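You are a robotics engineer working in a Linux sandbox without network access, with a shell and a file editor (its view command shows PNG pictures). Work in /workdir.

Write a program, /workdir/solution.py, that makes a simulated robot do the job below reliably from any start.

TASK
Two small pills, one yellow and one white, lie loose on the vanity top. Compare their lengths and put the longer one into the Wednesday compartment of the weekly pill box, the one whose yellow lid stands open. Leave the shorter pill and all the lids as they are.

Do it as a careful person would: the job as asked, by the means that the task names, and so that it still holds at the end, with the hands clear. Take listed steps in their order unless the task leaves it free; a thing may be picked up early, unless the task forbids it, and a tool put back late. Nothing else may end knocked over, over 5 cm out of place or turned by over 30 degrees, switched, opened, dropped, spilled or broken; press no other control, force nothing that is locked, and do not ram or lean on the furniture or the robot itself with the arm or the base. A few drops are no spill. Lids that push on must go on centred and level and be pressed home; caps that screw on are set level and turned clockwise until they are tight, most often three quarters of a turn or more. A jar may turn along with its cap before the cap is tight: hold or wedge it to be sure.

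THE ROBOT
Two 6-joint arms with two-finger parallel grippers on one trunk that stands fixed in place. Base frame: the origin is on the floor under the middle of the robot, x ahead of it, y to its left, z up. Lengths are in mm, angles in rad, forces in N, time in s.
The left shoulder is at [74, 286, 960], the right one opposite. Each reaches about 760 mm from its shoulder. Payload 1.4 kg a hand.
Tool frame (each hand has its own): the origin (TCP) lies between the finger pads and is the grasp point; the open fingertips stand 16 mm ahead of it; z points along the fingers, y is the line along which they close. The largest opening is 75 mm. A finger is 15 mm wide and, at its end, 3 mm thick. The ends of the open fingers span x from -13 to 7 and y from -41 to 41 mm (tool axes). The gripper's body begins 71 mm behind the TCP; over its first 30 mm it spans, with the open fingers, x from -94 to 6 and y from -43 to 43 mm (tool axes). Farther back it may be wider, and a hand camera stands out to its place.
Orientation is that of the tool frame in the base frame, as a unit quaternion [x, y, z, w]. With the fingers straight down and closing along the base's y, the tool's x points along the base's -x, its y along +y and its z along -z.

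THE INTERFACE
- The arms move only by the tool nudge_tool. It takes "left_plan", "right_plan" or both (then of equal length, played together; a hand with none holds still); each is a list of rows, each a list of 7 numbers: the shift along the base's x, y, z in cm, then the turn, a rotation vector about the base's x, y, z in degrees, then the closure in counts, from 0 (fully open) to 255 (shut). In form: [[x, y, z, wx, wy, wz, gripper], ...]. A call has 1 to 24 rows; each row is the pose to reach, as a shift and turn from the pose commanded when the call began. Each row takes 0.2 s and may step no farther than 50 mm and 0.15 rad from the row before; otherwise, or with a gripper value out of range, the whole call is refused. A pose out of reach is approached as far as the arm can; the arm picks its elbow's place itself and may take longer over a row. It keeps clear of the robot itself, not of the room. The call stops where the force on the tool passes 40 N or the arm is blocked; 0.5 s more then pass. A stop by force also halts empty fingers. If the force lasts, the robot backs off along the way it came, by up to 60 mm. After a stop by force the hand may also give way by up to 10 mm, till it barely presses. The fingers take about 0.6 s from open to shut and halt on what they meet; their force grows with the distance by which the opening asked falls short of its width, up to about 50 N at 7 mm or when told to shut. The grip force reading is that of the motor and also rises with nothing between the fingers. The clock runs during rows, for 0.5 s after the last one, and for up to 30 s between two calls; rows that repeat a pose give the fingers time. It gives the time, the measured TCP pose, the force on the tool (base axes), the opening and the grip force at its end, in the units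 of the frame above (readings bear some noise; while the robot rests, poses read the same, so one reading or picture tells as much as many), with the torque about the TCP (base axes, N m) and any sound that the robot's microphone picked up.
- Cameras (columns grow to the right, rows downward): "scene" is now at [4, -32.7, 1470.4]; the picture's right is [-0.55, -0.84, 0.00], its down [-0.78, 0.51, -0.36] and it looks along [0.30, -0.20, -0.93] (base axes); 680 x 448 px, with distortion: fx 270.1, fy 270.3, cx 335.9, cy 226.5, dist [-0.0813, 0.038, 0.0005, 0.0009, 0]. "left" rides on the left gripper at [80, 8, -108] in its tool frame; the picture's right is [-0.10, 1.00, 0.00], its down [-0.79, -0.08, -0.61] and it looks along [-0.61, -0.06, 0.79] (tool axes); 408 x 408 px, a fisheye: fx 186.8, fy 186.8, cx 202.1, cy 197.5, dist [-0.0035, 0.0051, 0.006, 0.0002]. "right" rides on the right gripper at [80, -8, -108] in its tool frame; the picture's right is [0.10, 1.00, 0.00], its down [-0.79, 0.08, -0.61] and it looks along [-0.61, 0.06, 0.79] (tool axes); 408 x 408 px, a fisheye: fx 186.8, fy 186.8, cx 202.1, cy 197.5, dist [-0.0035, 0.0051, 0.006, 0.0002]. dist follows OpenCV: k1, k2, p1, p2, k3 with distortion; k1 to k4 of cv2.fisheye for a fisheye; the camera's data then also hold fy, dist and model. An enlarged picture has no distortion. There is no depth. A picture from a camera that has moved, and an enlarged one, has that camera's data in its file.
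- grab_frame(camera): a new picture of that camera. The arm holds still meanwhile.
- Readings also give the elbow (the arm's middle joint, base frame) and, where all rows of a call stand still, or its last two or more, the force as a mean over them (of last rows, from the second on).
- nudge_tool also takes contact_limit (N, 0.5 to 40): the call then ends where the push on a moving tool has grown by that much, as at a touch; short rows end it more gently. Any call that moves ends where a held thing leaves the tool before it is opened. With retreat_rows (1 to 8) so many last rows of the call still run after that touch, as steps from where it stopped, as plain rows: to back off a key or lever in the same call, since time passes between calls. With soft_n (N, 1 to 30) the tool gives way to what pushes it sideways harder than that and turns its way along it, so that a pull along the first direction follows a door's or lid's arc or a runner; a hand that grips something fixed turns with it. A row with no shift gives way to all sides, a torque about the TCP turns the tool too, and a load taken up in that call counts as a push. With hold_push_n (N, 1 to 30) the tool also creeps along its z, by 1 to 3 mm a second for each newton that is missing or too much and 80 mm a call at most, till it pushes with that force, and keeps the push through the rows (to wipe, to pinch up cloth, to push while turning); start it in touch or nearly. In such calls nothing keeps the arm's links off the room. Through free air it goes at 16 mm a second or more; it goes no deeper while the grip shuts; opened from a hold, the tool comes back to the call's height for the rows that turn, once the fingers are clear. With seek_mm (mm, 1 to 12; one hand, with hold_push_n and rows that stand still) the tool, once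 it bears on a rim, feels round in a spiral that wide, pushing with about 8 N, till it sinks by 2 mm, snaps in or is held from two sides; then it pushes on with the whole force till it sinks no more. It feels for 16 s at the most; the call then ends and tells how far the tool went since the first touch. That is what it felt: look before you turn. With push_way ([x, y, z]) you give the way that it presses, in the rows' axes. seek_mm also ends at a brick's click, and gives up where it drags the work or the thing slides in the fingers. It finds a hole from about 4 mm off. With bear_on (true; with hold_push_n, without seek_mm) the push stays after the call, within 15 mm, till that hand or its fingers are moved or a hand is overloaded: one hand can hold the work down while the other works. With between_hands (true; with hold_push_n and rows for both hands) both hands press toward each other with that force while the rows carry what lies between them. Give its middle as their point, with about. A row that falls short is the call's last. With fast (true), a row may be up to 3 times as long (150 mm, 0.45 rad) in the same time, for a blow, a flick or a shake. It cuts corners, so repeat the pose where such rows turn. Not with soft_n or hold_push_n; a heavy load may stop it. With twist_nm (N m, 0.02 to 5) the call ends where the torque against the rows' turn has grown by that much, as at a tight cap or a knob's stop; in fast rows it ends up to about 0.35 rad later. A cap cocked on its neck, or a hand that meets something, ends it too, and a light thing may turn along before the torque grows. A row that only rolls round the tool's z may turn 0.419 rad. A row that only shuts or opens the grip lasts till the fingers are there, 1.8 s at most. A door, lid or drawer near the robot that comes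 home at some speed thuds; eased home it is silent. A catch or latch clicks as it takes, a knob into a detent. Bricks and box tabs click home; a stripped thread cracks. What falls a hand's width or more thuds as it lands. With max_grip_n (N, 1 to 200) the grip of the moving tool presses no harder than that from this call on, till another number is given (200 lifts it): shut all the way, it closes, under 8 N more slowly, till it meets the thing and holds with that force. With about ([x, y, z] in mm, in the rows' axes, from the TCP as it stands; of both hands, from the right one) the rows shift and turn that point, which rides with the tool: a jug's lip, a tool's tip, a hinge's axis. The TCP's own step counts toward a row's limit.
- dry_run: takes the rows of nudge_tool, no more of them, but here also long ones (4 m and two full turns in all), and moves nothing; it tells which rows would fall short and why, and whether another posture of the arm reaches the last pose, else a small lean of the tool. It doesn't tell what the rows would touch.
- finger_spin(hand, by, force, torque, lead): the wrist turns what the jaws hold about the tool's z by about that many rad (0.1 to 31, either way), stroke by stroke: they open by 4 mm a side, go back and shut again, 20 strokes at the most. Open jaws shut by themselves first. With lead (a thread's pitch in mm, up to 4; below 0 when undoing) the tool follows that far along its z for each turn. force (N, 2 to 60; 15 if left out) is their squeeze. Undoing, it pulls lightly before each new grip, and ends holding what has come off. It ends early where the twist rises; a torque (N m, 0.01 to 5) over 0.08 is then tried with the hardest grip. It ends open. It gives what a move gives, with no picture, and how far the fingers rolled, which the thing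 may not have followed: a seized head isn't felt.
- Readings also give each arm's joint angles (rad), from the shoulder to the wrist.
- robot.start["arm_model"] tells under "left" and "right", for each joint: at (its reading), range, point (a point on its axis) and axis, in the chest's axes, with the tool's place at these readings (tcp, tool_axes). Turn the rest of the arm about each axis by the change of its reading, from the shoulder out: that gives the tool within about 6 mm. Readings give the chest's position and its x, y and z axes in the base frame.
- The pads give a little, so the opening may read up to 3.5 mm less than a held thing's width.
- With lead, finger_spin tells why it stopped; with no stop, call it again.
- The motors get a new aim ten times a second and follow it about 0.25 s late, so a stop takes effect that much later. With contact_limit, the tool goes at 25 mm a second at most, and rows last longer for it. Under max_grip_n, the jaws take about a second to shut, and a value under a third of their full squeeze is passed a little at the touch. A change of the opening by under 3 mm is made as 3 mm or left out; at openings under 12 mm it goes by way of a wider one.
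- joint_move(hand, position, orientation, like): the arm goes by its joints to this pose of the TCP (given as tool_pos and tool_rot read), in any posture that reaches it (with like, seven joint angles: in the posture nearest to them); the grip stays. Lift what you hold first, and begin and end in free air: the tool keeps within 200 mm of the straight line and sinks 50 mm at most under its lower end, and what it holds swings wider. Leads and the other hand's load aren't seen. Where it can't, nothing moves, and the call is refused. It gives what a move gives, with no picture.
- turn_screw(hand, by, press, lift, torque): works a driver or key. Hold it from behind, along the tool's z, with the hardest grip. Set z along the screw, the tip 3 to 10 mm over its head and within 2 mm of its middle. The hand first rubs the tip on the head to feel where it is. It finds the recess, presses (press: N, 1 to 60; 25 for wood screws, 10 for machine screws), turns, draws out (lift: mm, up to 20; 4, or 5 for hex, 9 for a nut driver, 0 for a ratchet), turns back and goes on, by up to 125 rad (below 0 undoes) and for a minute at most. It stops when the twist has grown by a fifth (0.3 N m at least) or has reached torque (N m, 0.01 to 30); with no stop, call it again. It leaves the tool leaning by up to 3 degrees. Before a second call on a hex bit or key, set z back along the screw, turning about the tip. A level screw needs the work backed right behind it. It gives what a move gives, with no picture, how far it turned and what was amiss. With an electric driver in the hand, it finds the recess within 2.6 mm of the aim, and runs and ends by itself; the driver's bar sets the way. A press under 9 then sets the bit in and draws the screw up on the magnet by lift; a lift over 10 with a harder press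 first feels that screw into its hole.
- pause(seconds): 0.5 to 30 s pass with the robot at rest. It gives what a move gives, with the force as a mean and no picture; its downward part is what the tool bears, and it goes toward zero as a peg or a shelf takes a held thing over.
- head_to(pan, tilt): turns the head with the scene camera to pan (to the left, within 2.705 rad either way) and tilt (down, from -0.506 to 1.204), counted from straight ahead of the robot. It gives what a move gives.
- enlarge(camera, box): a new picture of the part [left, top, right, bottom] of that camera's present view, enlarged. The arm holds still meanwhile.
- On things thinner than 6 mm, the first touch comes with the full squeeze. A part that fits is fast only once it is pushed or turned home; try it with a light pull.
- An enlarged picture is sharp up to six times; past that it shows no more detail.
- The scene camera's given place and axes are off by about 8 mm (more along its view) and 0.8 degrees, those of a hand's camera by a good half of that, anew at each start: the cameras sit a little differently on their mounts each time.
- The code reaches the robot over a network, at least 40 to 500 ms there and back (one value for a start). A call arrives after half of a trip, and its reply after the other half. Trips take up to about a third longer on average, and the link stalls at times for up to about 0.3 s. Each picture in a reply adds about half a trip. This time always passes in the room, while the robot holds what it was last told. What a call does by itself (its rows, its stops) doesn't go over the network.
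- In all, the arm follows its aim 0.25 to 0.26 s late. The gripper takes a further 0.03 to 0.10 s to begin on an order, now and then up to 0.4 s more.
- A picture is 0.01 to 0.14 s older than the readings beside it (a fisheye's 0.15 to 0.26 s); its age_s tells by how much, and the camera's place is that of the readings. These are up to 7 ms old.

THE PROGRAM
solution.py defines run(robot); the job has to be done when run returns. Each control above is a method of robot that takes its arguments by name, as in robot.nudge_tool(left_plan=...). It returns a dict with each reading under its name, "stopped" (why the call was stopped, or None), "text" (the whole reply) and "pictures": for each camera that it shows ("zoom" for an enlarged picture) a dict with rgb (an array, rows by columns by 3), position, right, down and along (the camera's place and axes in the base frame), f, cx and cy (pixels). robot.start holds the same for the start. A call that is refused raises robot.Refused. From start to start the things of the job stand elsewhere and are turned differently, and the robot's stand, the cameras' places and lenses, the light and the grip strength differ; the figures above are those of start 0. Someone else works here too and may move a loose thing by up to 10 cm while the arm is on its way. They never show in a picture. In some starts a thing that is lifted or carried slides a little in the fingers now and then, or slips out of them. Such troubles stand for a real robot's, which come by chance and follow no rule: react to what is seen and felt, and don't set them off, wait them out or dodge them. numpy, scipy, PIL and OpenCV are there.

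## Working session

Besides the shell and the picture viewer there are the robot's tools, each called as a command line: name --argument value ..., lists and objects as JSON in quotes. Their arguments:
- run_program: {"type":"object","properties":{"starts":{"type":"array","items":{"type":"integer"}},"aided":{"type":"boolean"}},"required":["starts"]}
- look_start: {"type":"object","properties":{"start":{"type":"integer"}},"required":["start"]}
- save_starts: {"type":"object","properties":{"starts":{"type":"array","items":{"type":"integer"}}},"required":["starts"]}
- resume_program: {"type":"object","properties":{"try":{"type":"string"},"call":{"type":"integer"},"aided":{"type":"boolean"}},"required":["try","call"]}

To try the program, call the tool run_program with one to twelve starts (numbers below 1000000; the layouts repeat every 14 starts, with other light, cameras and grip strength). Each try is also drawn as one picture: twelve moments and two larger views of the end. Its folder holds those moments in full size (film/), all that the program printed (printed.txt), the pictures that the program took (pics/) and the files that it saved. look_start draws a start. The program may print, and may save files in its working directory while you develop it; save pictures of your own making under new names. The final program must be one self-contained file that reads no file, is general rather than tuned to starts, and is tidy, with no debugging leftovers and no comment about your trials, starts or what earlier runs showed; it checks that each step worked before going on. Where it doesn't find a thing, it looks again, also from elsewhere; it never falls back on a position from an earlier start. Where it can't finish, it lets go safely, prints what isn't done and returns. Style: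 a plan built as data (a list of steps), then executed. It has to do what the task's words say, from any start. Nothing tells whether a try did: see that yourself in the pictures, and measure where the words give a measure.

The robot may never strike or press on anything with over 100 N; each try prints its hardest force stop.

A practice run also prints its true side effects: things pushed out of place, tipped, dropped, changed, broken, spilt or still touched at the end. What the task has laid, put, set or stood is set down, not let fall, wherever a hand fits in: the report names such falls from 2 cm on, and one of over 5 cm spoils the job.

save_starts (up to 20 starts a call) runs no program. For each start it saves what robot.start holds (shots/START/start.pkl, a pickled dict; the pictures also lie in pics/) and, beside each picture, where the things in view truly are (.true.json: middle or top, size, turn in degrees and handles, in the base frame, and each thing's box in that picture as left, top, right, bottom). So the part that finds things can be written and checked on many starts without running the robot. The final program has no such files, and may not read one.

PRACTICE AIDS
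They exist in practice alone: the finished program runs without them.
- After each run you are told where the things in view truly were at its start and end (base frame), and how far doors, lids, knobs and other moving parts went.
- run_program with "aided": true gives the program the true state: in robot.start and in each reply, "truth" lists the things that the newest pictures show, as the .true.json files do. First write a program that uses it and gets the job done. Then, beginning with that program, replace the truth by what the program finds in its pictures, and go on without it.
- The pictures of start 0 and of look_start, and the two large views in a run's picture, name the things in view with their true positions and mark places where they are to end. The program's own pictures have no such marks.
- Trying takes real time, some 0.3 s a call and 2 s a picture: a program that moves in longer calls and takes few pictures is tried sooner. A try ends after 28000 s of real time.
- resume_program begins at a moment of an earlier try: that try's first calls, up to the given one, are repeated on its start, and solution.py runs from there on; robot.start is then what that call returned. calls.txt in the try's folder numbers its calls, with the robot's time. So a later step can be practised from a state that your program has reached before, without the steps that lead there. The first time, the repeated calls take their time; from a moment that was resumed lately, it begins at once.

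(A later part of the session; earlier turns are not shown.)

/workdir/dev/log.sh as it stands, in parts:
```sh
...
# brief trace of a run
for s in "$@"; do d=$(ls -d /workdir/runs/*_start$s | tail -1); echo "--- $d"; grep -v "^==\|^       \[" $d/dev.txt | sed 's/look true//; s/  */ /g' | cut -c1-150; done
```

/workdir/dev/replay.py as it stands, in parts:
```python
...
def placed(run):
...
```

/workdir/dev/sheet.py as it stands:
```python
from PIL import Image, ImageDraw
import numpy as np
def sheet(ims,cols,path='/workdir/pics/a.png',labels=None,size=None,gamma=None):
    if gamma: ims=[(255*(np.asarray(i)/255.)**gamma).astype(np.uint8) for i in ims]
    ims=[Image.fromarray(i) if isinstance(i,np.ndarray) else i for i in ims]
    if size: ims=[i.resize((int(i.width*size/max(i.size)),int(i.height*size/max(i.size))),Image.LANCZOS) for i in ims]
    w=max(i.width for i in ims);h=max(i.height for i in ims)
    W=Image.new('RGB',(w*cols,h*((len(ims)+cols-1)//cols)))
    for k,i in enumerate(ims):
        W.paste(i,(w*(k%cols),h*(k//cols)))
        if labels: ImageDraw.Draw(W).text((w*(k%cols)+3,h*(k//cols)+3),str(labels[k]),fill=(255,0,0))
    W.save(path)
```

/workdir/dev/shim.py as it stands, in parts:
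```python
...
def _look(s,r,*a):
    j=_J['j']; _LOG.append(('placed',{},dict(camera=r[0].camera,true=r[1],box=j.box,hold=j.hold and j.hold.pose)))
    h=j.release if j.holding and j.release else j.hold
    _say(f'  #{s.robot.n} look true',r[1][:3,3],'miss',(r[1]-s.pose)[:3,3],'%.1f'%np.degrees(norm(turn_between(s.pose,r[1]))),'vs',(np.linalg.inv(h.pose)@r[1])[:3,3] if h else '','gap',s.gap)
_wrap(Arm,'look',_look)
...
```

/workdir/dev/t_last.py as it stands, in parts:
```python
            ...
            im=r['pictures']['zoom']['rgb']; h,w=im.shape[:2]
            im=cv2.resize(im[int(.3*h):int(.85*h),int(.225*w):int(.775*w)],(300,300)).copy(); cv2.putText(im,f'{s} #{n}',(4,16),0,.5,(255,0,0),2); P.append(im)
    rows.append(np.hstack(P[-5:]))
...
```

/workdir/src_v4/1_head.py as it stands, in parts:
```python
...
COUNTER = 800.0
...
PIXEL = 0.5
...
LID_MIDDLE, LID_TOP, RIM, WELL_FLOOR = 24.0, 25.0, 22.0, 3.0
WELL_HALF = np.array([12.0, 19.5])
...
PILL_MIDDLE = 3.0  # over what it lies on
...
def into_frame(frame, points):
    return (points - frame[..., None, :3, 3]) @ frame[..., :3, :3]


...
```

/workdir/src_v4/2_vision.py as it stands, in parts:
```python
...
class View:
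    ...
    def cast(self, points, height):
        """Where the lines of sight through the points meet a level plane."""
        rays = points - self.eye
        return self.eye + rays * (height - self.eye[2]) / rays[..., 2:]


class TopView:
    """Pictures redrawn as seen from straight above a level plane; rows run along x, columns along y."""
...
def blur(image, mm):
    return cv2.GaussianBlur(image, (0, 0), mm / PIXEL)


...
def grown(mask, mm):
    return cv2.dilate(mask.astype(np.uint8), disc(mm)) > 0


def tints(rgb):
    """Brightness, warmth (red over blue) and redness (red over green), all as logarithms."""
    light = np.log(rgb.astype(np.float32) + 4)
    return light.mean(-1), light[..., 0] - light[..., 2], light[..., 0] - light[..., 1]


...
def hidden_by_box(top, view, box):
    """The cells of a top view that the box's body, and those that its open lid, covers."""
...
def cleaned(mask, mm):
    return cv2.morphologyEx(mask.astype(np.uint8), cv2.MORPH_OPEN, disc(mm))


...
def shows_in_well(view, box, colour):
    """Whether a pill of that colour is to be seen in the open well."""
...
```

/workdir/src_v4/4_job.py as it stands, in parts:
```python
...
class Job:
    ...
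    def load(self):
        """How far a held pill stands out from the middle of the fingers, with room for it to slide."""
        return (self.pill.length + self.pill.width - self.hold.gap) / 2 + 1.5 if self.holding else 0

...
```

run_program --starts '[0,3,8,12]'

```text
start 0: the program ran to its end; ended at 323 s after 136 calls; force stops 0; side effects: none; picture: runs/037_start0/film.png
truly, at the start (base frame, mm): Wednesday well top [461.0, -40.0, 802.0], turned -46.0 degrees; Monday lid middle [424.0, -4.0, 824.0], turned to -0.0 degrees (shut 0.0, open 125.0); Tuesday lid middle [442.0, -22.0, 824.0], turned to -0.0 degrees (shut 0.0, open 125.0); Wednesday lid middle [485.0, -18.0, 842.0], turned to 120.0 degrees (shut 0.0, open 125.0); Thursday lid middle [479.0, -60.0, 824.0], turned to -0.0 degrees (shut 0.0, open 125.0); pill box middle [479.0, -59.0, 811.0], turned -46.0 degrees; Friday lid middle [497.0, -78.0, 824.0], turned to -0.0 degrees (shut 0.0, open 125.0); Saturday lid middle [515.0, -97.0, 824.0], turned to -0.0 degrees (shut 0.0, open 125.0); Sunday lid middle [533.0, -116.0, 824.0], turned to -0.0 degrees (shut 0.0, open 125.0); nail brush middle [672.0, -361.0, 817.0], turned -86.0 degrees
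truly, at the end (base frame, mm): fish oil capsule middle [366.0, -163.0, 803.0], turned 13.0 degrees; Wednesday well top [461.0, -40.0, 802.0], turned -46.0 degrees; vitamin tablet middle [464.0, -177.0, 802.0], turned -94.0 degrees
truly, parts that move: Monday lid turns from 0 (shut) to 125 (open) degrees: -0 at the start, -0 to -0 on the way, -0 at the end; Tuesday lid turns from 0 (shut) to 125 (open) degrees: -0 at the start, -0 to -0 on the way, -0 at the end; Wednesday lid turns from 0 (shut) to 125 (open) degrees: 120 at the start, 120 to 120 on the way, 120 at the end; Thursday lid turns from 0 (shut) to 125 (open) degrees: -0 at the start, -0 to -0 on the way, -0 at the end; Friday lid turns from 0 (shut) to 125 (open) degrees: -0 at the start, -0 to -0 on the way, -0 at the end; Saturday lid turns from 0 (shut) to 125 (open) degrees: -0 at the start, -0 to -0 on the way, -0 at the end; Sunday lid turns from 0 (shut) to 125 (open) degrees: -0 at the start, -0 to -0 on the way, -0 at the end; dental drawer slides from 0 (shut) to 380 (open) mm: 0 at the start, 0 to 0 on the way, 0 at the end
the white pill is 8 mm long, the yellow pill is 15 mm long
could not reach for the pill: the hand does not settle over the pill
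could not reach for the pill: the pill is no longer where it was
could not reach for the pill: the pill is no longer where it was
not done: the longer pill has not been seen in the Wednesday well

start 3: the program ran to its end; ended at 263 s after 108 calls; force stops 0; side effects: tablet was pushed out of place; picture: runs/037_start3/film.png
truly, at the start (base frame, mm): Wednesday well top [536.0, -164.0, 802.0], turned -99.0 degrees; Sunday lid middle [520.0, -266.0, 824.0], turned to -0.0 degrees (shut 0.0, open 125.0); Saturday lid middle [523.0, -241.0, 824.0], turned to -0.0 degrees (shut 0.0, open 125.0); Friday lid middle [527.0, -215.0, 824.0], turned to -0.0 degrees (shut 0.0, open 125.0); Thursday lid middle [531.0, -189.0, 824.0], turned to -0.0 degrees (shut 0.0, open 125.0); pill box middle [532.0, -190.0, 811.0], turned -99.0 degrees; Tuesday lid middle [539.0, -138.0, 824.0], turned to -0.0 degrees (shut 0.0, open 125.0); Wednesday lid middle [568.0, -169.0, 842.0], turned to 120.0 degrees (shut 0.0, open 125.0); Monday lid middle [543.0, -112.0, 824.0], turned to -0.0 degrees (shut 0.0, open 125.0); nail brush middle [678.0, -304.0, 817.0], turned -85.0 degrees
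truly, at the end (base frame, mm): fish oil capsule middle [464.0, -137.0, 803.0], turned 55.0 degrees; Wednesday well top [536.0, -164.0, 802.0], turned -99.0 degrees; Sunday lid middle [520.0, -266.0, 824.0], turned to -0.0 degrees (shut 0.0, open 125.0); Saturday lid middle [523.0, -241.0, 824.0], turned to -0.0 degrees (shut 0.0, open 125.0); Friday lid middle [527.0, -215.0, 824.0], turned to -0.0 degrees (shut 0.0, open 125.0); Thursday lid middle [531.0, -189.0, 824.0], turned to -0.0 degrees (shut 0.0, open 125.0); pill box middle [532.0, -190.0, 811.0], turned -99.0 degrees; vitamin tablet middle [535.0, -168.0, 806.0], turned -118.0 degrees; Wednesday lid middle [568.0, -169.0, 842.0], turned to 120.0 degrees (shut 0.0, open 125.0); Tuesday lid middle [539.0, -138.0, 824.0], turned to -0.0 degrees (shut 0.0, open 125.0)
truly, parts that move: Sunday lid turns from 0 (shut) to 125 (open) degrees: -0 at the start, -0 to -0 on the way, -0 at the end; Saturday lid turns from 0 (shut) to 125 (open) degrees: -0 at the start, -0 to -0 on the way, -0 at the end; Friday lid turns from 0 (shut) to 125 (open) degrees: -0 at the start, -0 to -0 on the way, -0 at the end; Thursday lid turns from 0 (shut) to 125 (open) degrees: -0 at the start, -0 to -0 on the way, -0 at the end; Tuesday lid turns from 0 (shut) to 125 (open) degrees: -0 at the start, -0 to -0 on the way, -0 at the end; Wednesday lid turns from 0 (shut) to 125 (open) degrees: 120 at the start, 120 to 120 on the way, 120 at the end; Monday lid turns from 0 (shut) to 125 (open) degrees: -0 at the start, -0 to -0 on the way, -0 at the end; dental drawer slides from 0 (shut) to 380 (open) mm: 0 at the start, 0 to 0 on the way, 0 at the end
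the white pill is 8 mm long, the yellow pill is 15 mm long
could not see that it is there: the pill is not to be seen in the well
done: the white pill is in the Wednesday well

start 8: the program ran to its end; ended at 358 s after 147 calls; force stops 0; side effects: none; picture: runs/037_start8/film.png
truly, at the start (base frame, mm): fish oil capsule middle [387.0, -9.0, 803.0], turned 33.0 degrees; Wednesday well top [485.0, -89.0, 802.0], turned -98.0 degrees; Sunday lid middle [469.0, -192.0, 824.0], turned to -0.0 degrees (shut 0.0, open 125.0); Saturday lid middle [473.0, -166.0, 824.0], turned to -0.0 degrees (shut 0.0, open 125.0); Friday lid middle [476.0, -140.0, 824.0], turned to -0.0 degrees (shut 0.0, open 125.0); Thursday lid middle [480.0, -115.0, 824.0], turned to -0.0 degrees (shut 0.0, open 125.0); pill box middle [481.0, -115.0, 811.0], turned -98.0 degrees; Tuesday lid middle [487.0, -63.0, 824.0], turned to -0.0 degrees (shut 0.0, open 125.0); Wednesday lid middle [517.0, -94.0, 842.0], turned to 120.0 degrees (shut 0.0, open 125.0); Monday lid middle [491.0, -37.0, 824.0], turned to -0.0 degrees (shut 0.0, open 125.0); nail brush middle [640.0, -253.0, 817.0], turned -79.0 degrees; sponge middle [626.0, -3.0, 816.0]; toothbrush middle [685.0, -165.0, 808.0], turned 8.0 degrees; toothbrush middle [683.0, -125.0, 808.0], turned -5.0 degrees
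truly, at the end (base frame, mm): fish oil capsule middle [387.0, -9.0, 803.0], turned 33.0 degrees; Wednesday well top [485.0, -89.0, 802.0], turned -98.0 degrees; Sunday lid middle [469.0, -192.0, 824.0], turned to -0.0 degrees (shut 0.0, open 125.0); Saturday lid middle [473.0, -166.0, 824.0], turned to -0.0 degrees (shut 0.0, open 125.0); Friday lid middle [476.0, -140.0, 824.0], turned to -0.0 degrees (shut 0.0, open 125.0); vitamin tablet middle [411.0, -96.0, 802.0], turned -87.0 degrees; Thursday lid middle [480.0, -115.0, 824.0], turned to -0.0 degrees (shut 0.0, open 125.0); pill box middle [481.0, -115.0, 811.0], turned -98.0 degrees
truly, parts that move: Sunday lid turns from 0 (shut) to 125 (open) degrees: -0 at the start, -0 to -0 on the way, -0 at the end; Saturday lid turns from 0 (shut) to 125 (open) degrees: -0 at the start, -0 to -0 on the way, -0 at the end; Friday lid turns from 0 (shut) to 125 (open) degrees: -0 at the start, -0 to -0 on the way, -0 at the end; Thursday lid turns from 0 (shut) to 125 (open) degrees: -0 at the start, -0 to -0 on the way, -0 at the end; Tuesday lid turns from 0 (shut) to 125 (open) degrees: -0 at the start, -0 to -0 on the way, -0 at the end; Wednesday lid turns from 0 (shut) to 125 (open) degrees: 120 at the start, 120 to 120 on the way, 120 at the end; Monday lid turns from 0 (shut) to 125 (open) degrees: -0 at the start, -0 to -0 on the way, -0 at the end; dental drawer slides from 0 (shut) to 380 (open) mm: 0 at the start, 0 to 0 on the way, 0 at the end
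the white pill is 8 mm long, the yellow pill is 15 mm long
could not reach for the pill: the hand does not settle over the pill
could not reach for the pill: the hand does not settle over the pill
could not reach for the pill: the hand does not settle over the pill
not done: the longer pill has not been seen in the Wednesday well

start 12: the program ran to its end; ended at 353 s after 141 calls; force stops 0; side effects: none; picture: runs/037_start12/film.png
truly, at the start (base frame, mm): Wednesday well top [445.0, 46.0, 802.0], turned -92.0 degrees; Tuesday lid middle [445.0, 72.0, 824.0], turned to -0.0 degrees (shut 0.0, open 125.0); Monday lid middle [446.0, 98.0, 824.0], turned to -0.0 degrees (shut 0.0, open 125.0); Thursday lid middle [443.0, 20.0, 824.0], turned to -0.0 degrees (shut 0.0, open 125.0); Friday lid middle [443.0, -6.0, 824.0], turned to -0.0 degrees (shut 0.0, open 125.0); Wednesday lid middle [478.0, 45.0, 842.0], turned to 120.0 degrees (shut 0.0, open 125.0); pill box middle [444.0, 20.0, 811.0], turned -92.0 degrees; Sunday lid middle [441.0, -58.0, 824.0], turned to -0.0 degrees (shut 0.0, open 125.0); Saturday lid middle [442.0, -32.0, 824.0], turned to -0.0 degrees (shut 0.0, open 125.0); sponge middle [652.0, 17.0, 816.0]; nail brush middle [677.0, -231.0, 817.0], turned -76.0 degrees
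truly, at the end (base frame, mm): fish oil capsule middle [426.0, -137.0, 803.0], turned -158.0 degrees; Wednesday well top [445.0, 46.0, 802.0], turned -92.0 degrees; Monday lid middle [446.0, 98.0, 824.0], turned to -0.0 degrees (shut 0.0, open 125.0); vitamin tablet middle [441.0, -85.0, 802.0], turned -84.0 degrees; Sunday lid middle [441.0, -58.0, 824.0], turned to -0.0 degrees (shut 0.0, open 125.0); Tuesday lid middle [445.0, 72.0, 824.0], turned to -0.0 degrees (shut 0.0, open 125.0)
truly, parts that move: Tuesday lid turns from 0 (shut) to 125 (open) degrees: -0 at the start, -0 to -0 on the way, -0 at the end; Monday lid turns from 0 (shut) to 125 (open) degrees: -0 at the start, -0 to -0 on the way, -0 at the end; Thursday lid turns from 0 (shut) to 125 (open) degrees: -0 at the start, -0 to -0 on the way, -0 at the end; Friday lid turns from 0 (shut) to 125 (open) degrees: -0 at the start, -0 to -0 on the way, -0 at the end; Wednesday lid turns from 0 (shut) to 125 (open) degrees: 120 at the start, 120 to 120 on the way, 120 at the end; Sunday lid turns from 0 (shut) to 125 (open) degrees: -0 at the start, -0 to -0 on the way, -0 at the end; Saturday lid turns from 0 (shut) to 125 (open) degrees: -0 at the start, -0 to -0 on the way, -0 at the end; dental drawer slides from 0 (shut) to 380 (open) mm: 0 at the start, 0 to 0 on the way, 0 at the end
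the white pill is 8 mm long, the yellow pill is 15 mm long
could not reach for the pill: the pill is no longer where it was
could not reach for the pill: the pill is no longer where it was
could not reach for the pill: the pill is no longer where it was
not done: the longer pill has not been seen in the Wednesday well
```

```bash
cd /workdir && for s in 0 8 12; do echo "--- $s"; grep -v "^==" runs/037_start$s/dev.txt | sed 's/look true//; s/  */ /g' | cut -c1-170 | head -34; done; tail -22 runs/037_start3/dev.txt | sed 's/look true//; s/  */ /g' | cut -c1-170; cat dev/replay.py
```

```text
--- 0
 box [467.8 -30.7] -45.7 ['w [ 470.5 -167.5 803. ] h69 8.4x7.7', 'y [ 373.1 -153.7 803. ] h13 15.1x8.1'] head [ 1.9 -0.1 -2.9]
 right hold [ 470.5 -167.5 800. ] [-111.2 0. 0. ] in box [-65.4 0. 0. ] gap 7.7 open 15.7 score 15.2
 tips [-3.7 -0.7 6.4]
 #25 grip 15.7 -> 17.4 0.1
 #26 [ 481.5 -156.5 888.7] miss [12.1 11.3 2.2] 7.3 vs [-14.2 -6.4 -88.7] gap 17.4 box -
 ['w [ 469.6 -167. 803. ] h52 8.4x7.7', 'y [ 373.2 -153.3 803. ] h12 15.1x8.1']
 #29 [ 469.6 -166.7 884.1] miss [ 0.4 0. -0.1] 0.2 vs [ -0.2 0.1 -84.1] gap 17.4 box [467.1 -30.2] -46.0
 ['w [ 470. -166.9 803. ] h158 8.4x7.7', 'y [ 373.2 -153.3 803. ] h12 15.1x8.1']
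 #33 [ 470.8 -168.1 832.4] miss [ 1.6 -1. 0.9] 0.5 vs [ -1.1 -0.8 -32.4] gap 17.4 box [467.1 -30.4] -45.5
 ['w [ 470.1 -167.5 803. ] h83 8.4x7.7', 'y [ 373. -153.5 803. ] h13 15.1x8.1']
 #36 [ 466.4 -167.2 830.7] miss [-2.1 1.2 -0. ] 0.4 vs [ 0.1 3.8 -30.7] gap 17.4 box [466.7 -29.5] -45.7
 ['w [ 470. -166.9 803. ] h153 8.4x7.7']
 #41 [ 471.3 -168.5 832.4] miss [ 2.1 -1.2 0.6] 0.6 vs [ -1.9 -0.9 -32.4] gap 17.4 box [467. -30.5] -45.4
 ['w [ 470.2 -167.4 803. ] h72 8.4x7.7', 'y [ 373. -153.5 803. ] h14 15.1x8.1']
 #44 [ 468. -166.4 829.3] miss [-1.7 0.9 -0.2] 0.4 vs [ -0.2 2.4 -29.3] gap 17.4 box -
 ['w [ 469.7 -166.8 803. ] h168 8.4x7.7']
 #47 [ 470.2 -167.2 830.5] miss [ 1.9 -0.6 0.2] 0.4 vs [ -0.6 -0.3 -30.5] gap 17.4 box [467.1 -30.4] -45.5
 ['w [ 470.4 -167.1 803. ] h78 8.4x7.7', 'y [ 373.1 -153.5 803. ] h13 15.1x8.1']
 #50 [ 468.7 -165.6 832. ] miss [-1.8 1.1 0.5] 0.8 vs [ -1.1 1.9 -32. ] gap 17.4 box -
 ['w [ 469.8 -167. 803. ] h3 8.4x7.7']
 #53 [ 471.3 -166. 831.1] miss [ 1.5 0.4 -0.2] 0.5 vs [ -1.5 0.9 -31.1] gap 17.4 box [467.1 -30.3] -45.5
 ['w [ 470.5 -167.4 803. ] h68 8.4x7.7', 'y [ 373.2 -153.5 803. ] h13 15.1x8.1']
 #56 [ 467.6 -168.3 831.1] miss [-1.3 -0.2 0.3] 0.2 vs [ 1.9 2.4 -31.1] gap 17.4 box -
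 ['w [ 469.7 -167. 803. ] h151 8.4x7.7']
 SETBACK the hand does not settle over the pill
 box [465.9 -29.7] -45.8 ['w [ 468.5 -166.7 803. ] h57 8.4x7.7', 'y [ 371.1 -152.9 803. ] h13 15.1x8.1'] head [ 1.1 -0.1 -1.7]
 right hold [ 468.5 -166.7 800. ] [-122.9 0. 0. ] in box [-77.1 0. 0. ] gap 7.7 open 15.7 score 15.2
 #73 [ 465.2 -166.1 882.1] miss [-2. 0.7 -0.5] 0.3 vs [ 1.3 3.1 -82.1] gap 17.4 box [465.1 -29.1] -45.9
 ['w [ 468.1 -166.1 803. ] h127 8.4x7.7', 'y [ 371.2 -152.5 803. ] h13 15.1x8.1']
 #76 [ 465.9 -166.9 884.5] miss [-1.4 -0.2 1. ] 0.3 vs [ -0.7 2.3 -84.5] gap 17.4 box [465.3 -28.7] -45.9
 ['w [ 467.8 -166. 803. ] h42 8.4x7.7', 'y [ 371.7 -152.2 803. ] h12 15.1x8.1']
 #79 [ 468.5 -165.5 882.6] miss [ 1.8 0.3 -0.8] 0.4 vs [ -0.9 -0.2 -82.6] gap 17.4 box [465.3 -29.3] -46.0
 ['w [ 468.2 -166.3 803. ] h137 8.4x7.7', 'y [ 371.2 -152.5 803. ] h11 15.1x8.1']
 #83 [ 468. -167.1 832.9] miss [ 1.1 -1.3 1.2] 0.5 vs [ -0.4 -0.8 -32.9] gap 17.4 box [465.2 -29.2] -45.6
--- 8
 box [495.9 -97.4] -98.6 ['w [ 422. -104. 803.] h82 8.4x7.9', 'y [398.4 -17.2 803. ] h33 15.4x8.0'] head [ 10.2 -2.1 -14.6]
 right hold [ 422. -104. 800.] [-98.1 0. 0. ] in box [0.4 0. 0. ] gap 7.9 open 15.9 score 15.2
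 tips [ 4.3 -1.4 -7.7]
 #26 grip 15.9 -> 17.1 0.0
 #27 [ 433.2 -114.3 886.3] miss [ 12.1 -10.2 1.2] 2.2 vs [ 8.7 -12.5 -86.3] gap 17.1 box [496. -97.2] -98.5
 ['w [ 421.5 -103.5 803. ] h7 8.4x7.9']
 #30 [ 421.3 -103.6 885.3] miss [ 0.7 0.3 -0.3] 0.4 vs [ 0.2 -0.1 -85.3] gap 17.1 box [495.9 -97. ] -98.6
 ['w [ 422.1 -103.8 803. ] h86 8.4x7.9', 'y [398.2 -17.3 803. ] h34 15.4x8.0']
 #34 [ 421.1 -105.5 830.8] miss [-1.2 -1. 0.1] 0.3 vs [ 1.7 0.9 -30.8] gap 17.1 box [496.1 -96.9] -98.6
 ['w [ 421.7 -103.3 803. ] h72 8.4x7.9']
 #37 [ 420.9 -103.3 829.9] miss [ 0.3 -0.4 -0.2] 0.1 vs [ 0.3 0.8 -29.9] gap 17.1 box [496.2 -96.8] -98.6
 ['w [ 421.7 -103.4 803. ] h141 8.4x7.9']
 #40 [ 420.6 -104.3 830.7] miss [-0.9 -0.4 -0.1] 0.4 vs [ 0. 1.4 -30.7] gap 17.1 box [495.6 -97.2] -98.5
 ['w [ 421.3 -103.5 803. ] h58 8.4x7.9']
 #43 [ 421.9 -102.3 830.3] miss [1.1 0.9 0.1] 0.5 vs [ -1.3 0.1 -30.3] gap 17.1 box [496.2 -97. ] -98.7
 ['w [ 421.7 -103.5 803. ] h153 8.4x7.9', 'y [398.4 -16.8 803. ] h35 15.4x8.0']
 #46 [ 421.8 -104.6 833.7] miss [ 1.1 -1.5 0.9] 0.3 vs [ -0.7 -0.9 -33.7] gap 17.1 box [496. -97.3] -98.6
 ['w [ 421.9 -104. 803. ] h31 8.4x7.9', 'y [398.5 -17.2 803. ] h34 15.4x8.0']
 #49 [ 420.8 -103.5 831.3] miss [-0.5 1.1 -0.4] 0.3 vs [ 0.6 0.9 -31.3] gap 17.1 box [496.3 -96.9] -98.7
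 ['y [398.3 -16.9 803. ] h35 15.4x8.0']
 #51 [ 420.9 -104.4 830.6] miss [-0.3 0.6 -0.2] 0.4 vs [ 1. 0.2 -30.6] gap 17.1 box [496.4 -96.9] -98.7
 ['y [398.3 -16.9 803. ] h35 15.4x8.0']
 #53 [ 422.2 -104.8 832. ] miss [ 0.3 -0.6 -0. ] 0.2 vs [ 0.1 -0.9 -32. ] gap 17.1 box [496.4 -96.8] -98.7
 ['w [ 420.9 -103.5 803. ] h72 8.4x7.9', 'y [398.3 -17. 803. ] h35 15.4x8.0']
 SETBACK the hand does not settle over the pill
 box [497. -97.4] -98.6 ['w [ 423.1 -104.1 803. ] h75 8.4x7.9', 'y [399.5 -17.3 803. ] h31 15.4x8.0'] head [ 10.3 -2.4 -14.5]
 right hold [ 423.1 -104.1 800. ] [-105.5 0. 0. ] in box [-6.9 0. 0. ] gap 7.9 open 15.9 score 15.2
 #70 [ 424. -104.2 885.2] miss [0.5 0.2 0.1] 0.3 vs [ -0.1 -0.9 -85.2] gap 17.1 box [497.1 -97. ] -98.6
 ['w [ 422.8 -103.5 803. ] h178 8.4x7.9']
 #74 [ 424.6 -103.7 831.6] miss [ 1.4 -1.1 0.3] 0.2 vs [ -1.8 -0.2 -31.6] gap 17.1 box [496.5 -97.3] -98.3
 ['w [ 422.9 -103.5 803. ] h75 8.4x7.9', 'y [399.4 -17.2 803. ] h35 15.4x8.0']
 #77 [ 419.5 -102.8 829.3] miss [-1.8 1.5 -0.5] 0.2 vs [ 0.2 3.5 -29.3] gap 17.1 box [497.2 -96.8] -98.7
 ['w [ 422.5 -103.6 803. ] h171 8.4x7.9']
 #82 [ 423.3 -104.4 832.5] miss [ 1.1 -0.6 0.3] 0.2 vs [ -0.8 -0.7 -32.5] gap 17.1 box [496.7 -97.5] -98.5
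--- 12
 box [444.8 38.9] -92.1 ['w [440.3 -92.2 803. ] h80 8.4x7.6', 'y [ 425.6 -143.8 803. ] h22 15.3x8.2'] head [-1.4 -0.1 2.2]
 right hold [440.3 -92.2 800. ] [92.4 0. 0. ] in box [-175.5 0. 0. ] gap 7.6 open 15.7 score 10.2
 tips [-2.5 1. -2.9]
 #26 grip 15.7 -> 15.8 0.0
 #27 [ 439.1 -103.1 883.7] miss [ -0.7 -10.1 -1. ] 1.7 vs [-10.8 -1.6 -83.7] gap 15.8 box [444.6 38.2] -92.0
 ['w [440. -92.7 803. ] h16 8.4x7.6', 'y [ 425.7 -143.6 803. ] h23 15.3x8.2']
 #31 [440.1 -95.2 832. ] miss [-0.1 0.3 0. ] 0.4 vs [ 0.1 -0.6 -32. ] gap 15.8 box [444.8 38.4] -92.0
 ['w [440. -93. 803.] h173 8.4x7.6', 'y [ 425.9 -143.8 803. ] h21 15.3x8.2']
 #34 grip 12.6 -> 11.9 0.2
 #35 [439.6 -96.6 832.7] miss [0.5 0.2 0.1] 0.7 vs [ -0.1 -0. -31.9] gap 11.9 box [444.4 39.7] -91.8
 ['w [440.2 -92.3 803. ] h68 8.4x7.6', 'y [ 425.7 -143.7 803. ] h22 15.3x8.2']
 #38 grip 15.9 -> 15.8 0.0
 #39 [439.7 -93.6 831.7] miss [-0.3 -1. -0.3] 0.9 vs [ -1.3 -0.6 -31.7] gap 15.8 box [444.7 38.5] -92.1
 []
 #41 [438.8 -92.3 830.5] miss [-0.5 0.3 0.1] 0.2 vs [ 0.1 -1.5 -30.5] gap 15.8 box [444.7 38.5] -92.0
 []
 #43 [439.3 -91.8 831.3] miss [-0.2 0.4 -0.1] 0.3 vs [ 0.5 -0.9 -31.3] gap 15.8 box [444.8 38.4] -92.1
 []
 #45 [440. -91.7 831. ] miss [ 0.3 -0. 0.1] 0.1 vs [ 0.6 -0.2 -31. ] gap 15.8 box [444.7 38.6] -92.0
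 []
 SETBACK the pill is no longer where it was
 box [445.9 38.8] -92.1 ['w [441.5 -92.4 803. ] h82 8.4x7.6', 'y [ 426.8 -143.8 803. ] h21 15.3x8.2'] head [-1.4 -0.1 2.2]
 right hold [441.5 -92.4 800. ] [93.7 0. 0. ] in box [-174.2 0. 0. ] gap 7.6 open 15.7 score 10.2
 #63 [442.6 -92.6 883.7] miss [ 1.3 -0.2 0. ] 0.4 vs [ -0.2 1.1 -83.7] gap 15.8 box [446. 38.2] -92.1
 ['w [441.1 -92.8 803. ] h123 8.4x7.6', 'y [ 427.3 -143.6 803. ] h20 15.3x8.2']
 #67 [442.4 -94.8 832.9] miss [0.4 0.3 0. ] 0.5 vs [ 0.2 0.5 -32.9] gap 15.8 box [446. 38.5] -91.9
 ['w [441.1 -92.8 803. ] h171 8.4x7.6', 'y [ 426.9 -143.8 803. ] h23 15.3x8.2']
 #70 grip 12.6 -> 11.9 0.1
 #71 [443.2 -97.2 832. ] miss [ 0.4 -0.6 0.1] 0.8 vs [ -0.3 -0.4 -31.2] gap 11.9 box [445.5 39.6] -91.8
 ['w [441.5 -92.4 803. ] h74 8.4x7.6', 'y [ 426.9 -143.9 803. ] h22 15.3x8.2']
 #74 grip 15.9 -> 15.8 0.0
 #75 [438.9 -92.9 830.4] miss [-0.8 0.4 -0. ] 0.9 vs [ -0.1 -2.7 -30.4] gap 15.8 box [446. 38.4] -92.0
 []
 #77 [440.8 -92.1 831.1] miss [-0.1 -0.1 -0.1] 0.4 vs [ 0.4 -0.6 -31.1] gap 15.8 box [446. 38.4] -92.0
 #71 [ 502.2 -115.3 900.7] miss [ 0.1 0.4 -1.3] 0.5 vs [ 1.9 -36.1 -101.1] gap 11.6 box [ 534.5 -154.4] -99.1
 ['y [ 462.4 -126.9 803. ] h55 14.9x8.6']
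 SETBACK the pill is not to be seen in the well
== lay down what is held (#71)
== take the hands away (#71)
== look over the counter (#73)
 box [ 532.5 -155.5] -99.3 ['y [ 460.3 -128.2 803. ] h53 14.9x8.6'] head [ 6.6 -2.2 -8.6]
== find the pills (#81)
 #87 [ 520.8 -192.2 907.9] miss [-5.5 -4. 0.4] 1.1 vs [ 79.1 -32.8 -119.3] gap 11.6 box [ 532.8 -155.4] -98.8
 ['y [ 460.2 -127.6 803. ] h54 14.9x8.6']
 #90 [ 566. -205.3 900.8] miss [-0.9 -0.8 -0.6] 0.3 vs [ 104.8 -72.7 -115.7] gap 11.6 box [ 532.4 -155. ] -99.0
 ['y [ 459.9 -127.2 803. ] h55 14.9x8.6']
 #94 [ 479.6 -177.7 906.7] miss [1.3 1.1 1.1] 0.4 vs [ 54.3 2.8 -114.6] gap 11.6 box [ 532.7 -155.7] -99.1
 ['y [ 460.2 -127.9 803. ] h54 14.9x8.6']
 #97 [ 536.7 -310.3 897.8] miss [-4.3 0.8 -2.3] 0.1 vs [ 197.3 -15.6 -125.7] gap 11.6 box [ 531.6 -154.9] -98.9
 []
 #102 [ 449.5 -286.2 909. ] miss [0.7 0.7 1. ] 0.7 vs [ 149.1 61.6 -130.1] gap 11.6 box [ 531.9 -155.2] -99.0
 ['y [ 459.6 -127.3 803. ] h54 14.9x8.6']
 #105 [ 519.3 -108.1 900.9] miss [ 6.3 -3.6 0.3] 1.2 vs [ -0.4 -54.5 -101. ] gap 11.6 box [ 533.2 -156. ] -99.0
 ['y [ 460.3 -128.1 803. ] h54 14.9x8.6']
== lay down what is held (#105)
== take the hands away (#105)
import sys,pickle,time,glob; sys.path.insert(0,'dev')
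exec(''.join(open(f'src/{f}.py').read() for f in ('1_head','2_vision','3_arm')))
from sheet import sheet
np.set_printoptions(linewidth=200,suppress=True,precision=2)
def show(p): return f"{p.colour} {p.middle[:2]} h{np.degrees(p.heading)%180:.0f} {p.length:.1f}x{p.width:.1f}"
def placed(run):
    "call number -> (view on chart, info)"
    if str(run).isdigit(): run=sorted(glob.glob(f'runs/*_start{run}'))[-1]
    out={}; n=-1
    for k,kw,r in pickle.load(open(run+'/log.pkl','rb')):
        if k=='placed': out[n]=(replace(View.of(last['pictures']['zoom']),camera=r['camera']),r)
        elif k!='survey': n+=1; last=r
    return out
```

```bash
cd /workdir && python - <<'E'
import sys,pickle,glob,numpy as np,cv2
rows=[]
for s in (0,8,12,3):
    L=pickle.load(open(f'runs/037_start{s}/log.pkl','rb')); n=0; P=[]
    for k,kw,r in L[1:]:
        if k in('placed','survey'): continue
        n+=1
        if k=='enlarge' and kw['camera']!='scene':
            im=r['pictures']['zoom']['rgb']; h,w=im.shape[:2]
            im=cv2.resize(im[int(.15*h):int(.8*h),int(.175*w):int(.825*w)],(300,300)).copy(); cv2.putText(im,f'{s} #{n}',(4,16),0,.5,(255,0,0),2); P.append(im)
    rows.append(np.hstack(P[3:9] if s!=3 else P[-6:]))
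cv2.imwrite('pics/white.png',np.vstack(rows)[...,::-1])
E
```

```text
(no output)
```

View /workdir/pics/white.png

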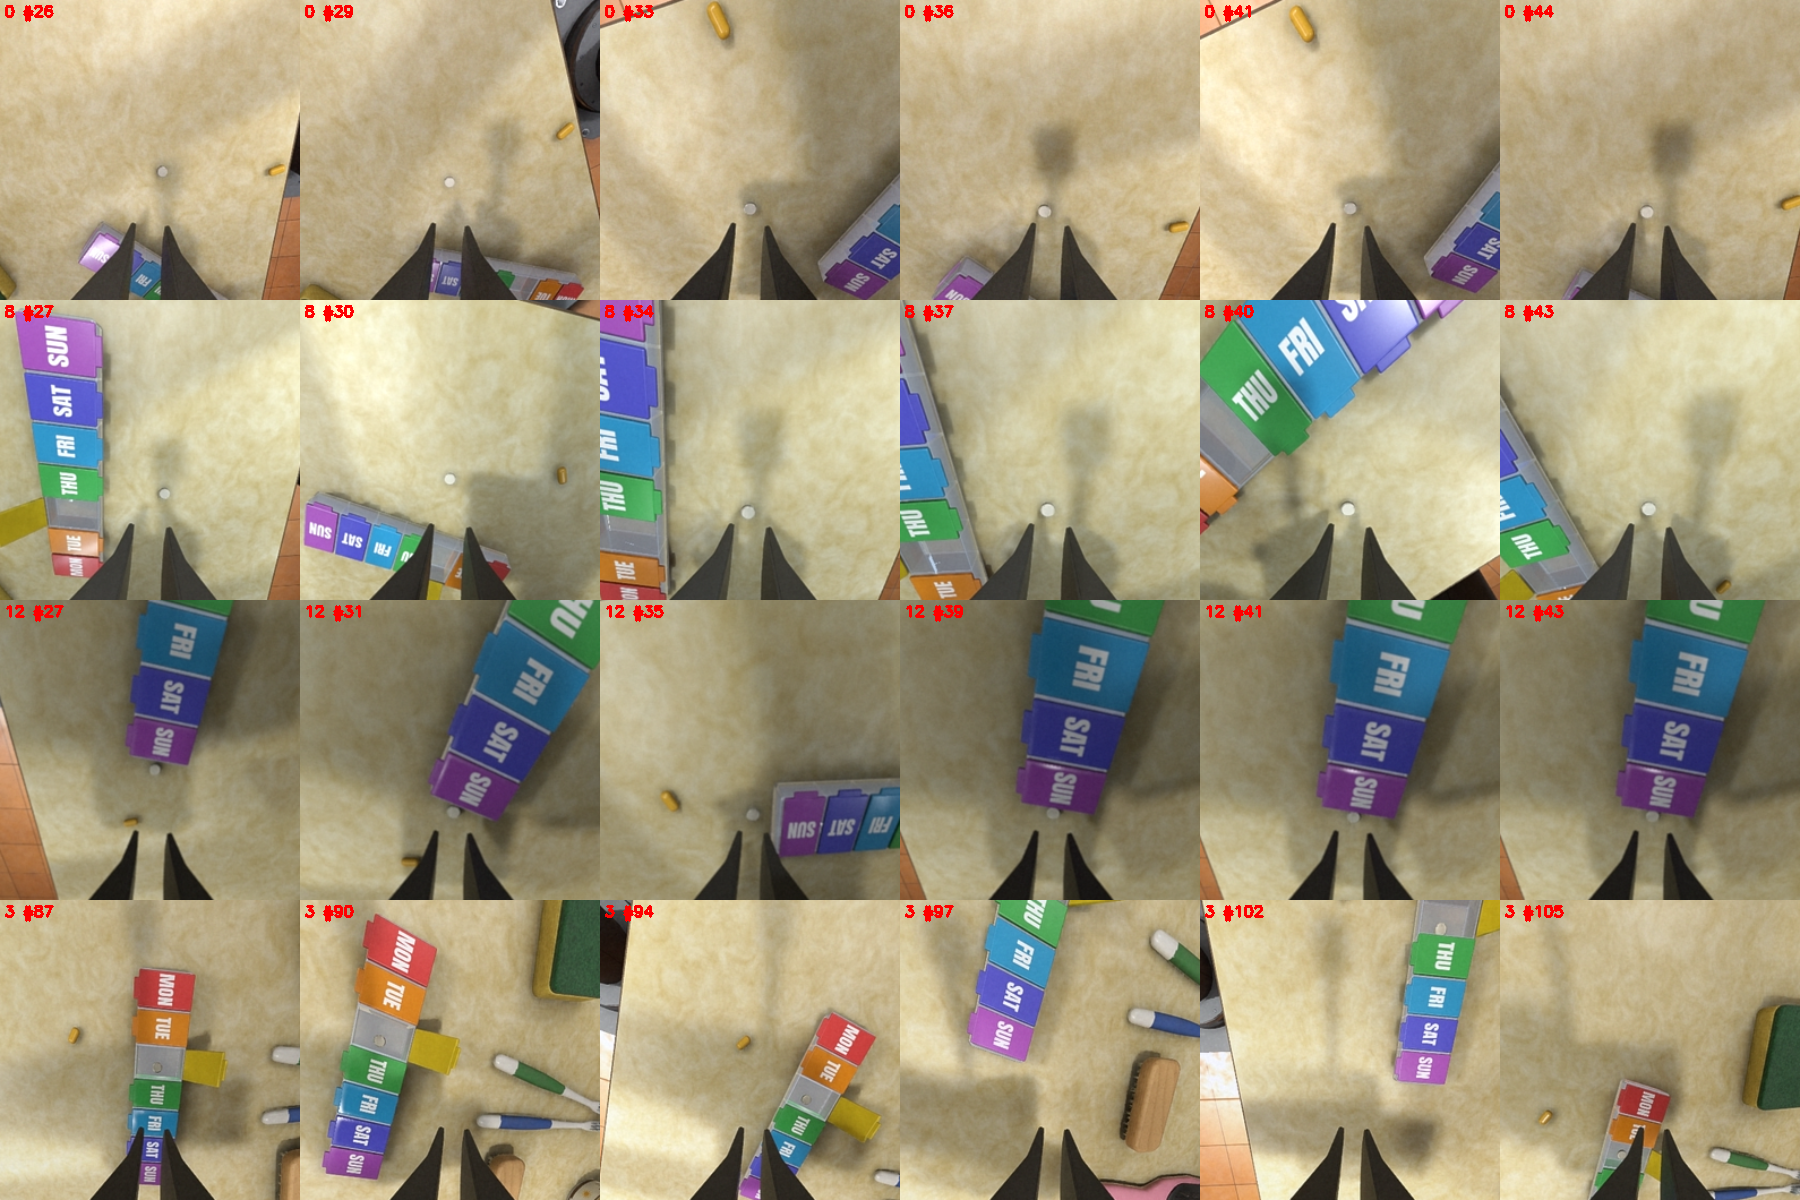

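```bash
cd /workdir && cat > dev/t_wwell.py <<'E'
exec(open('dev/replay.py').read())
def stat(view,box):
    top = TopView([view], box[:2, 3] - 30, box[:2, 3] + 30, COUNTER + WELL_FLOOR + PILL_MIDDLE)
    inside = top.seen & ~grown(hidden_by_box(top, view, box)[1], 1)
    for points in (top.points, view.cast(top.points, COUNTER + LID_TOP)):
        inside &= (abs(into_frame(box, points)[..., :2]) < WELL_HALF).all(-1)
    if inside.sum()<1200: return None
    b,w,r=tints(top.rgb); b=b-np.median(b[inside]); w=w-np.median(w[inside])
    return [int(cleaned(inside&(w>t)&(b>u),1).sum()*PIXEL**2) for t,u in ((.06,0),(.09,0),(.12,0),(.06,.05),(.09,.05),(.12,.05))], int(inside.sum()/4)
for run in ['runs/037_start3','runs/037_start8','runs/037_start0','runs/037_start12']:
    print(run)
    P=placed(run)
    for n,(v,i) in list(P.items())[::1 if run.endswith('t3') else 3]:
        s=stat(v,i['box'])
        if s: print('  ',n,s,shows_in_well(v,i['box'],'white'))
E
python dev/t_wwell.py
```

```text
runs/037_start3
   26 ([0, 0, 0, 0, 0, 0], 568) False
   30 ([0, 0, 0, 0, 0, 0], 557) False
   34 ([0, 0, 0, 0, 0, 0], 712) False
   37 ([0, 0, 0, 0, 0, 0], 777) False
   42 ([0, 0, 0, 0, 0, 0], 779) False
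   45 ([0, 0, 0, 0, 0, 0], 779) False
   49 ([0, 0, 0, 0, 0, 0], 699) False
   51 ([0, 0, 0, 0, 0, 0], 575) False
   57 ([0, 0, 0, 0, 0, 0], 406) False
   59 ([0, 0, 0, 0, 0, 0], 385) False
   61 ([0, 0, 0, 0, 0, 0], 353) False
   71 ([52, 35, 0, 46, 32, 0], 814) False
   87 ([0, 0, 0, 0, 0, 0], 935) False
   90 ([18, 18, 9, 0, 0, 0], 923) False
   94 ([0, 0, 0, 0, 0, 0], 828) False
   97 ([9, 0, 0, 9, 0, 0], 514) False
   102 ([33, 17, 0, 31, 17, 0], 583) False
   105 ([0, 0, 0, 0, 0, 0], 596) False
runs/037_start8
   27 ([0, 0, 0, 0, 0, 0], 532) False
   37 ([0, 0, 0, 0, 0, 0], 338) False
   46 ([0, 0, 0, 0, 0, 0], 478) False
   53 ([0, 0, 0, 0, 0, 0], 335) False
   77 ([0, 0, 0, 0, 0, 0], 338) False
   88 ([0, 0, 0, 0, 0, 0], 454) False
   97 ([0, 0, 0, 0, 0, 0], 331) False
   120 ([0, 0, 0, 0, 0, 0], 556) False
   129 ([0, 0, 0, 0, 0, 0], 459) False
   138 ([0, 0, 0, 0, 0, 0], 329) False
runs/037_start0
   26 ([0, 0, 0, 0, 0, 0], 312) False
   47 ([0, 0, 0, 0, 0, 0], 385) False
   79 ([0, 0, 0, 0, 0, 0], 343) False
runs/037_start12
```

```bash
cd /workdir && cat > dev/t_wwell.py <<'E'
exec(open('dev/replay.py').read())
ims=[]
def stat(view,box,keep):
    top = TopView([view], box[:2, 3] - 30, box[:2, 3] + 30, COUNTER + WELL_FLOOR + PILL_MIDDLE)
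    inside = top.seen & ~grown(hidden_by_box(top, view, box)[1], 1)
    for points in (top.points, view.cast(top.points, COUNTER + LID_TOP)):
        inside &= (abs(into_frame(box, points)[..., :2]) < WELL_HALF).all(-1)
    if inside.sum()<1200: return None
    b,w,r=tints(top.rgb); b=blur(b-np.median(b[inside]),1); w=blur(w-np.median(w[inside]),1)
    sat=cv2.cvtColor(top.rgb/255,cv2.COLOR_RGB2HSV)[...,1]
    g=lambda a:np.dstack([np.clip(128+a*600,0,255)*inside]*3)
    if keep: ims.append(cv2.resize(np.vstack([top.rgb,g(b),g(w)]).astype(np.uint8),None,fx=2,fy=2))
    return [int(cleaned(inside&(sat<.25)&(w>t)&(b>u),1.5).sum()*PIXEL**2) for t,u in ((.03,-.1),(.05,-.1),(.07,-.1),(.03,0),(.05,0),(.07,0))], int(inside.sum()/4)
for run in ['runs/037_start3','runs/037_start8','runs/037_start0']:
    print(run)
    P=placed(run)
    for n,(v,i) in list(P.items())[::1 if run.endswith('t3') else 3]:
        s=stat(v,i['box'],run.endswith('t3') and n>61)
        if s: print('  ',n,s,shows_in_well(v,i['box'],'white'))
cv2.imwrite('pics/wwell.png',np.hstack(ims)[...,::-1])
E
python dev/t_wwell.py
```

```text
runs/037_start3
   26 ([58, 0, 0, 58, 0, 0], 568) False
   30 ([52, 0, 0, 47, 0, 0], 557) False
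   34 ([49, 0, 0, 49, 0, 0], 712) False
   37 ([62, 0, 0, 62, 0, 0], 777) False
   42 ([62, 0, 0, 62, 0, 0], 779) False
   45 ([60, 0, 0, 60, 0, 0], 779) False
   49 ([74, 0, 0, 73, 0, 0], 699) False
   51 ([39, 0, 0, 32, 0, 0], 575) False
   57 ([17, 0, 0, 0, 0, 0], 406) False
   59 ([14, 0, 0, 0, 0, 0], 385) False
   61 ([11, 0, 0, 0, 0, 0], 353) False
   71 ([76, 60, 44, 62, 53, 42], 814) False
   87 ([57, 48, 41, 0, 0, 0], 935) False
   90 ([76, 63, 50, 10, 10, 10], 923) False
   94 ([66, 56, 48, 0, 0, 0], 828) False
   97 ([24, 0, 0, 23, 0, 0], 514) False
   102 ([120, 33, 23, 120, 33, 23], 583) False
   105 ([0, 0, 0, 0, 0, 0], 596) False
runs/037_start8
   27 ([86, 0, 0, 71, 0, 0], 532) False
   37 ([55, 0, 0, 0, 0, 0], 338) False
   46 ([0, 0, 0, 0, 0, 0], 478) False
   53 ([0, 0, 0, 0, 0, 0], 335) False
   77 ([0, 0, 0, 0, 0, 0], 338) False
   88 ([0, 0, 0, 0, 0, 0], 454) False
   97 ([8, 0, 0, 0, 0, 0], 331) False
   120 ([80, 0, 0, 42, 0, 0], 556) False
   129 ([0, 0, 0, 0, 0, 0], 459) False
   138 ([48, 0, 0, 24, 0, 0], 329) False
runs/037_start0
   26 ([0, 0, 0, 0, 0, 0], 312) False
   47 ([0, 0, 0, 0, 0, 0], 385) False
   79 ([90, 32, 12, 0, 0, 0], 343) False
```

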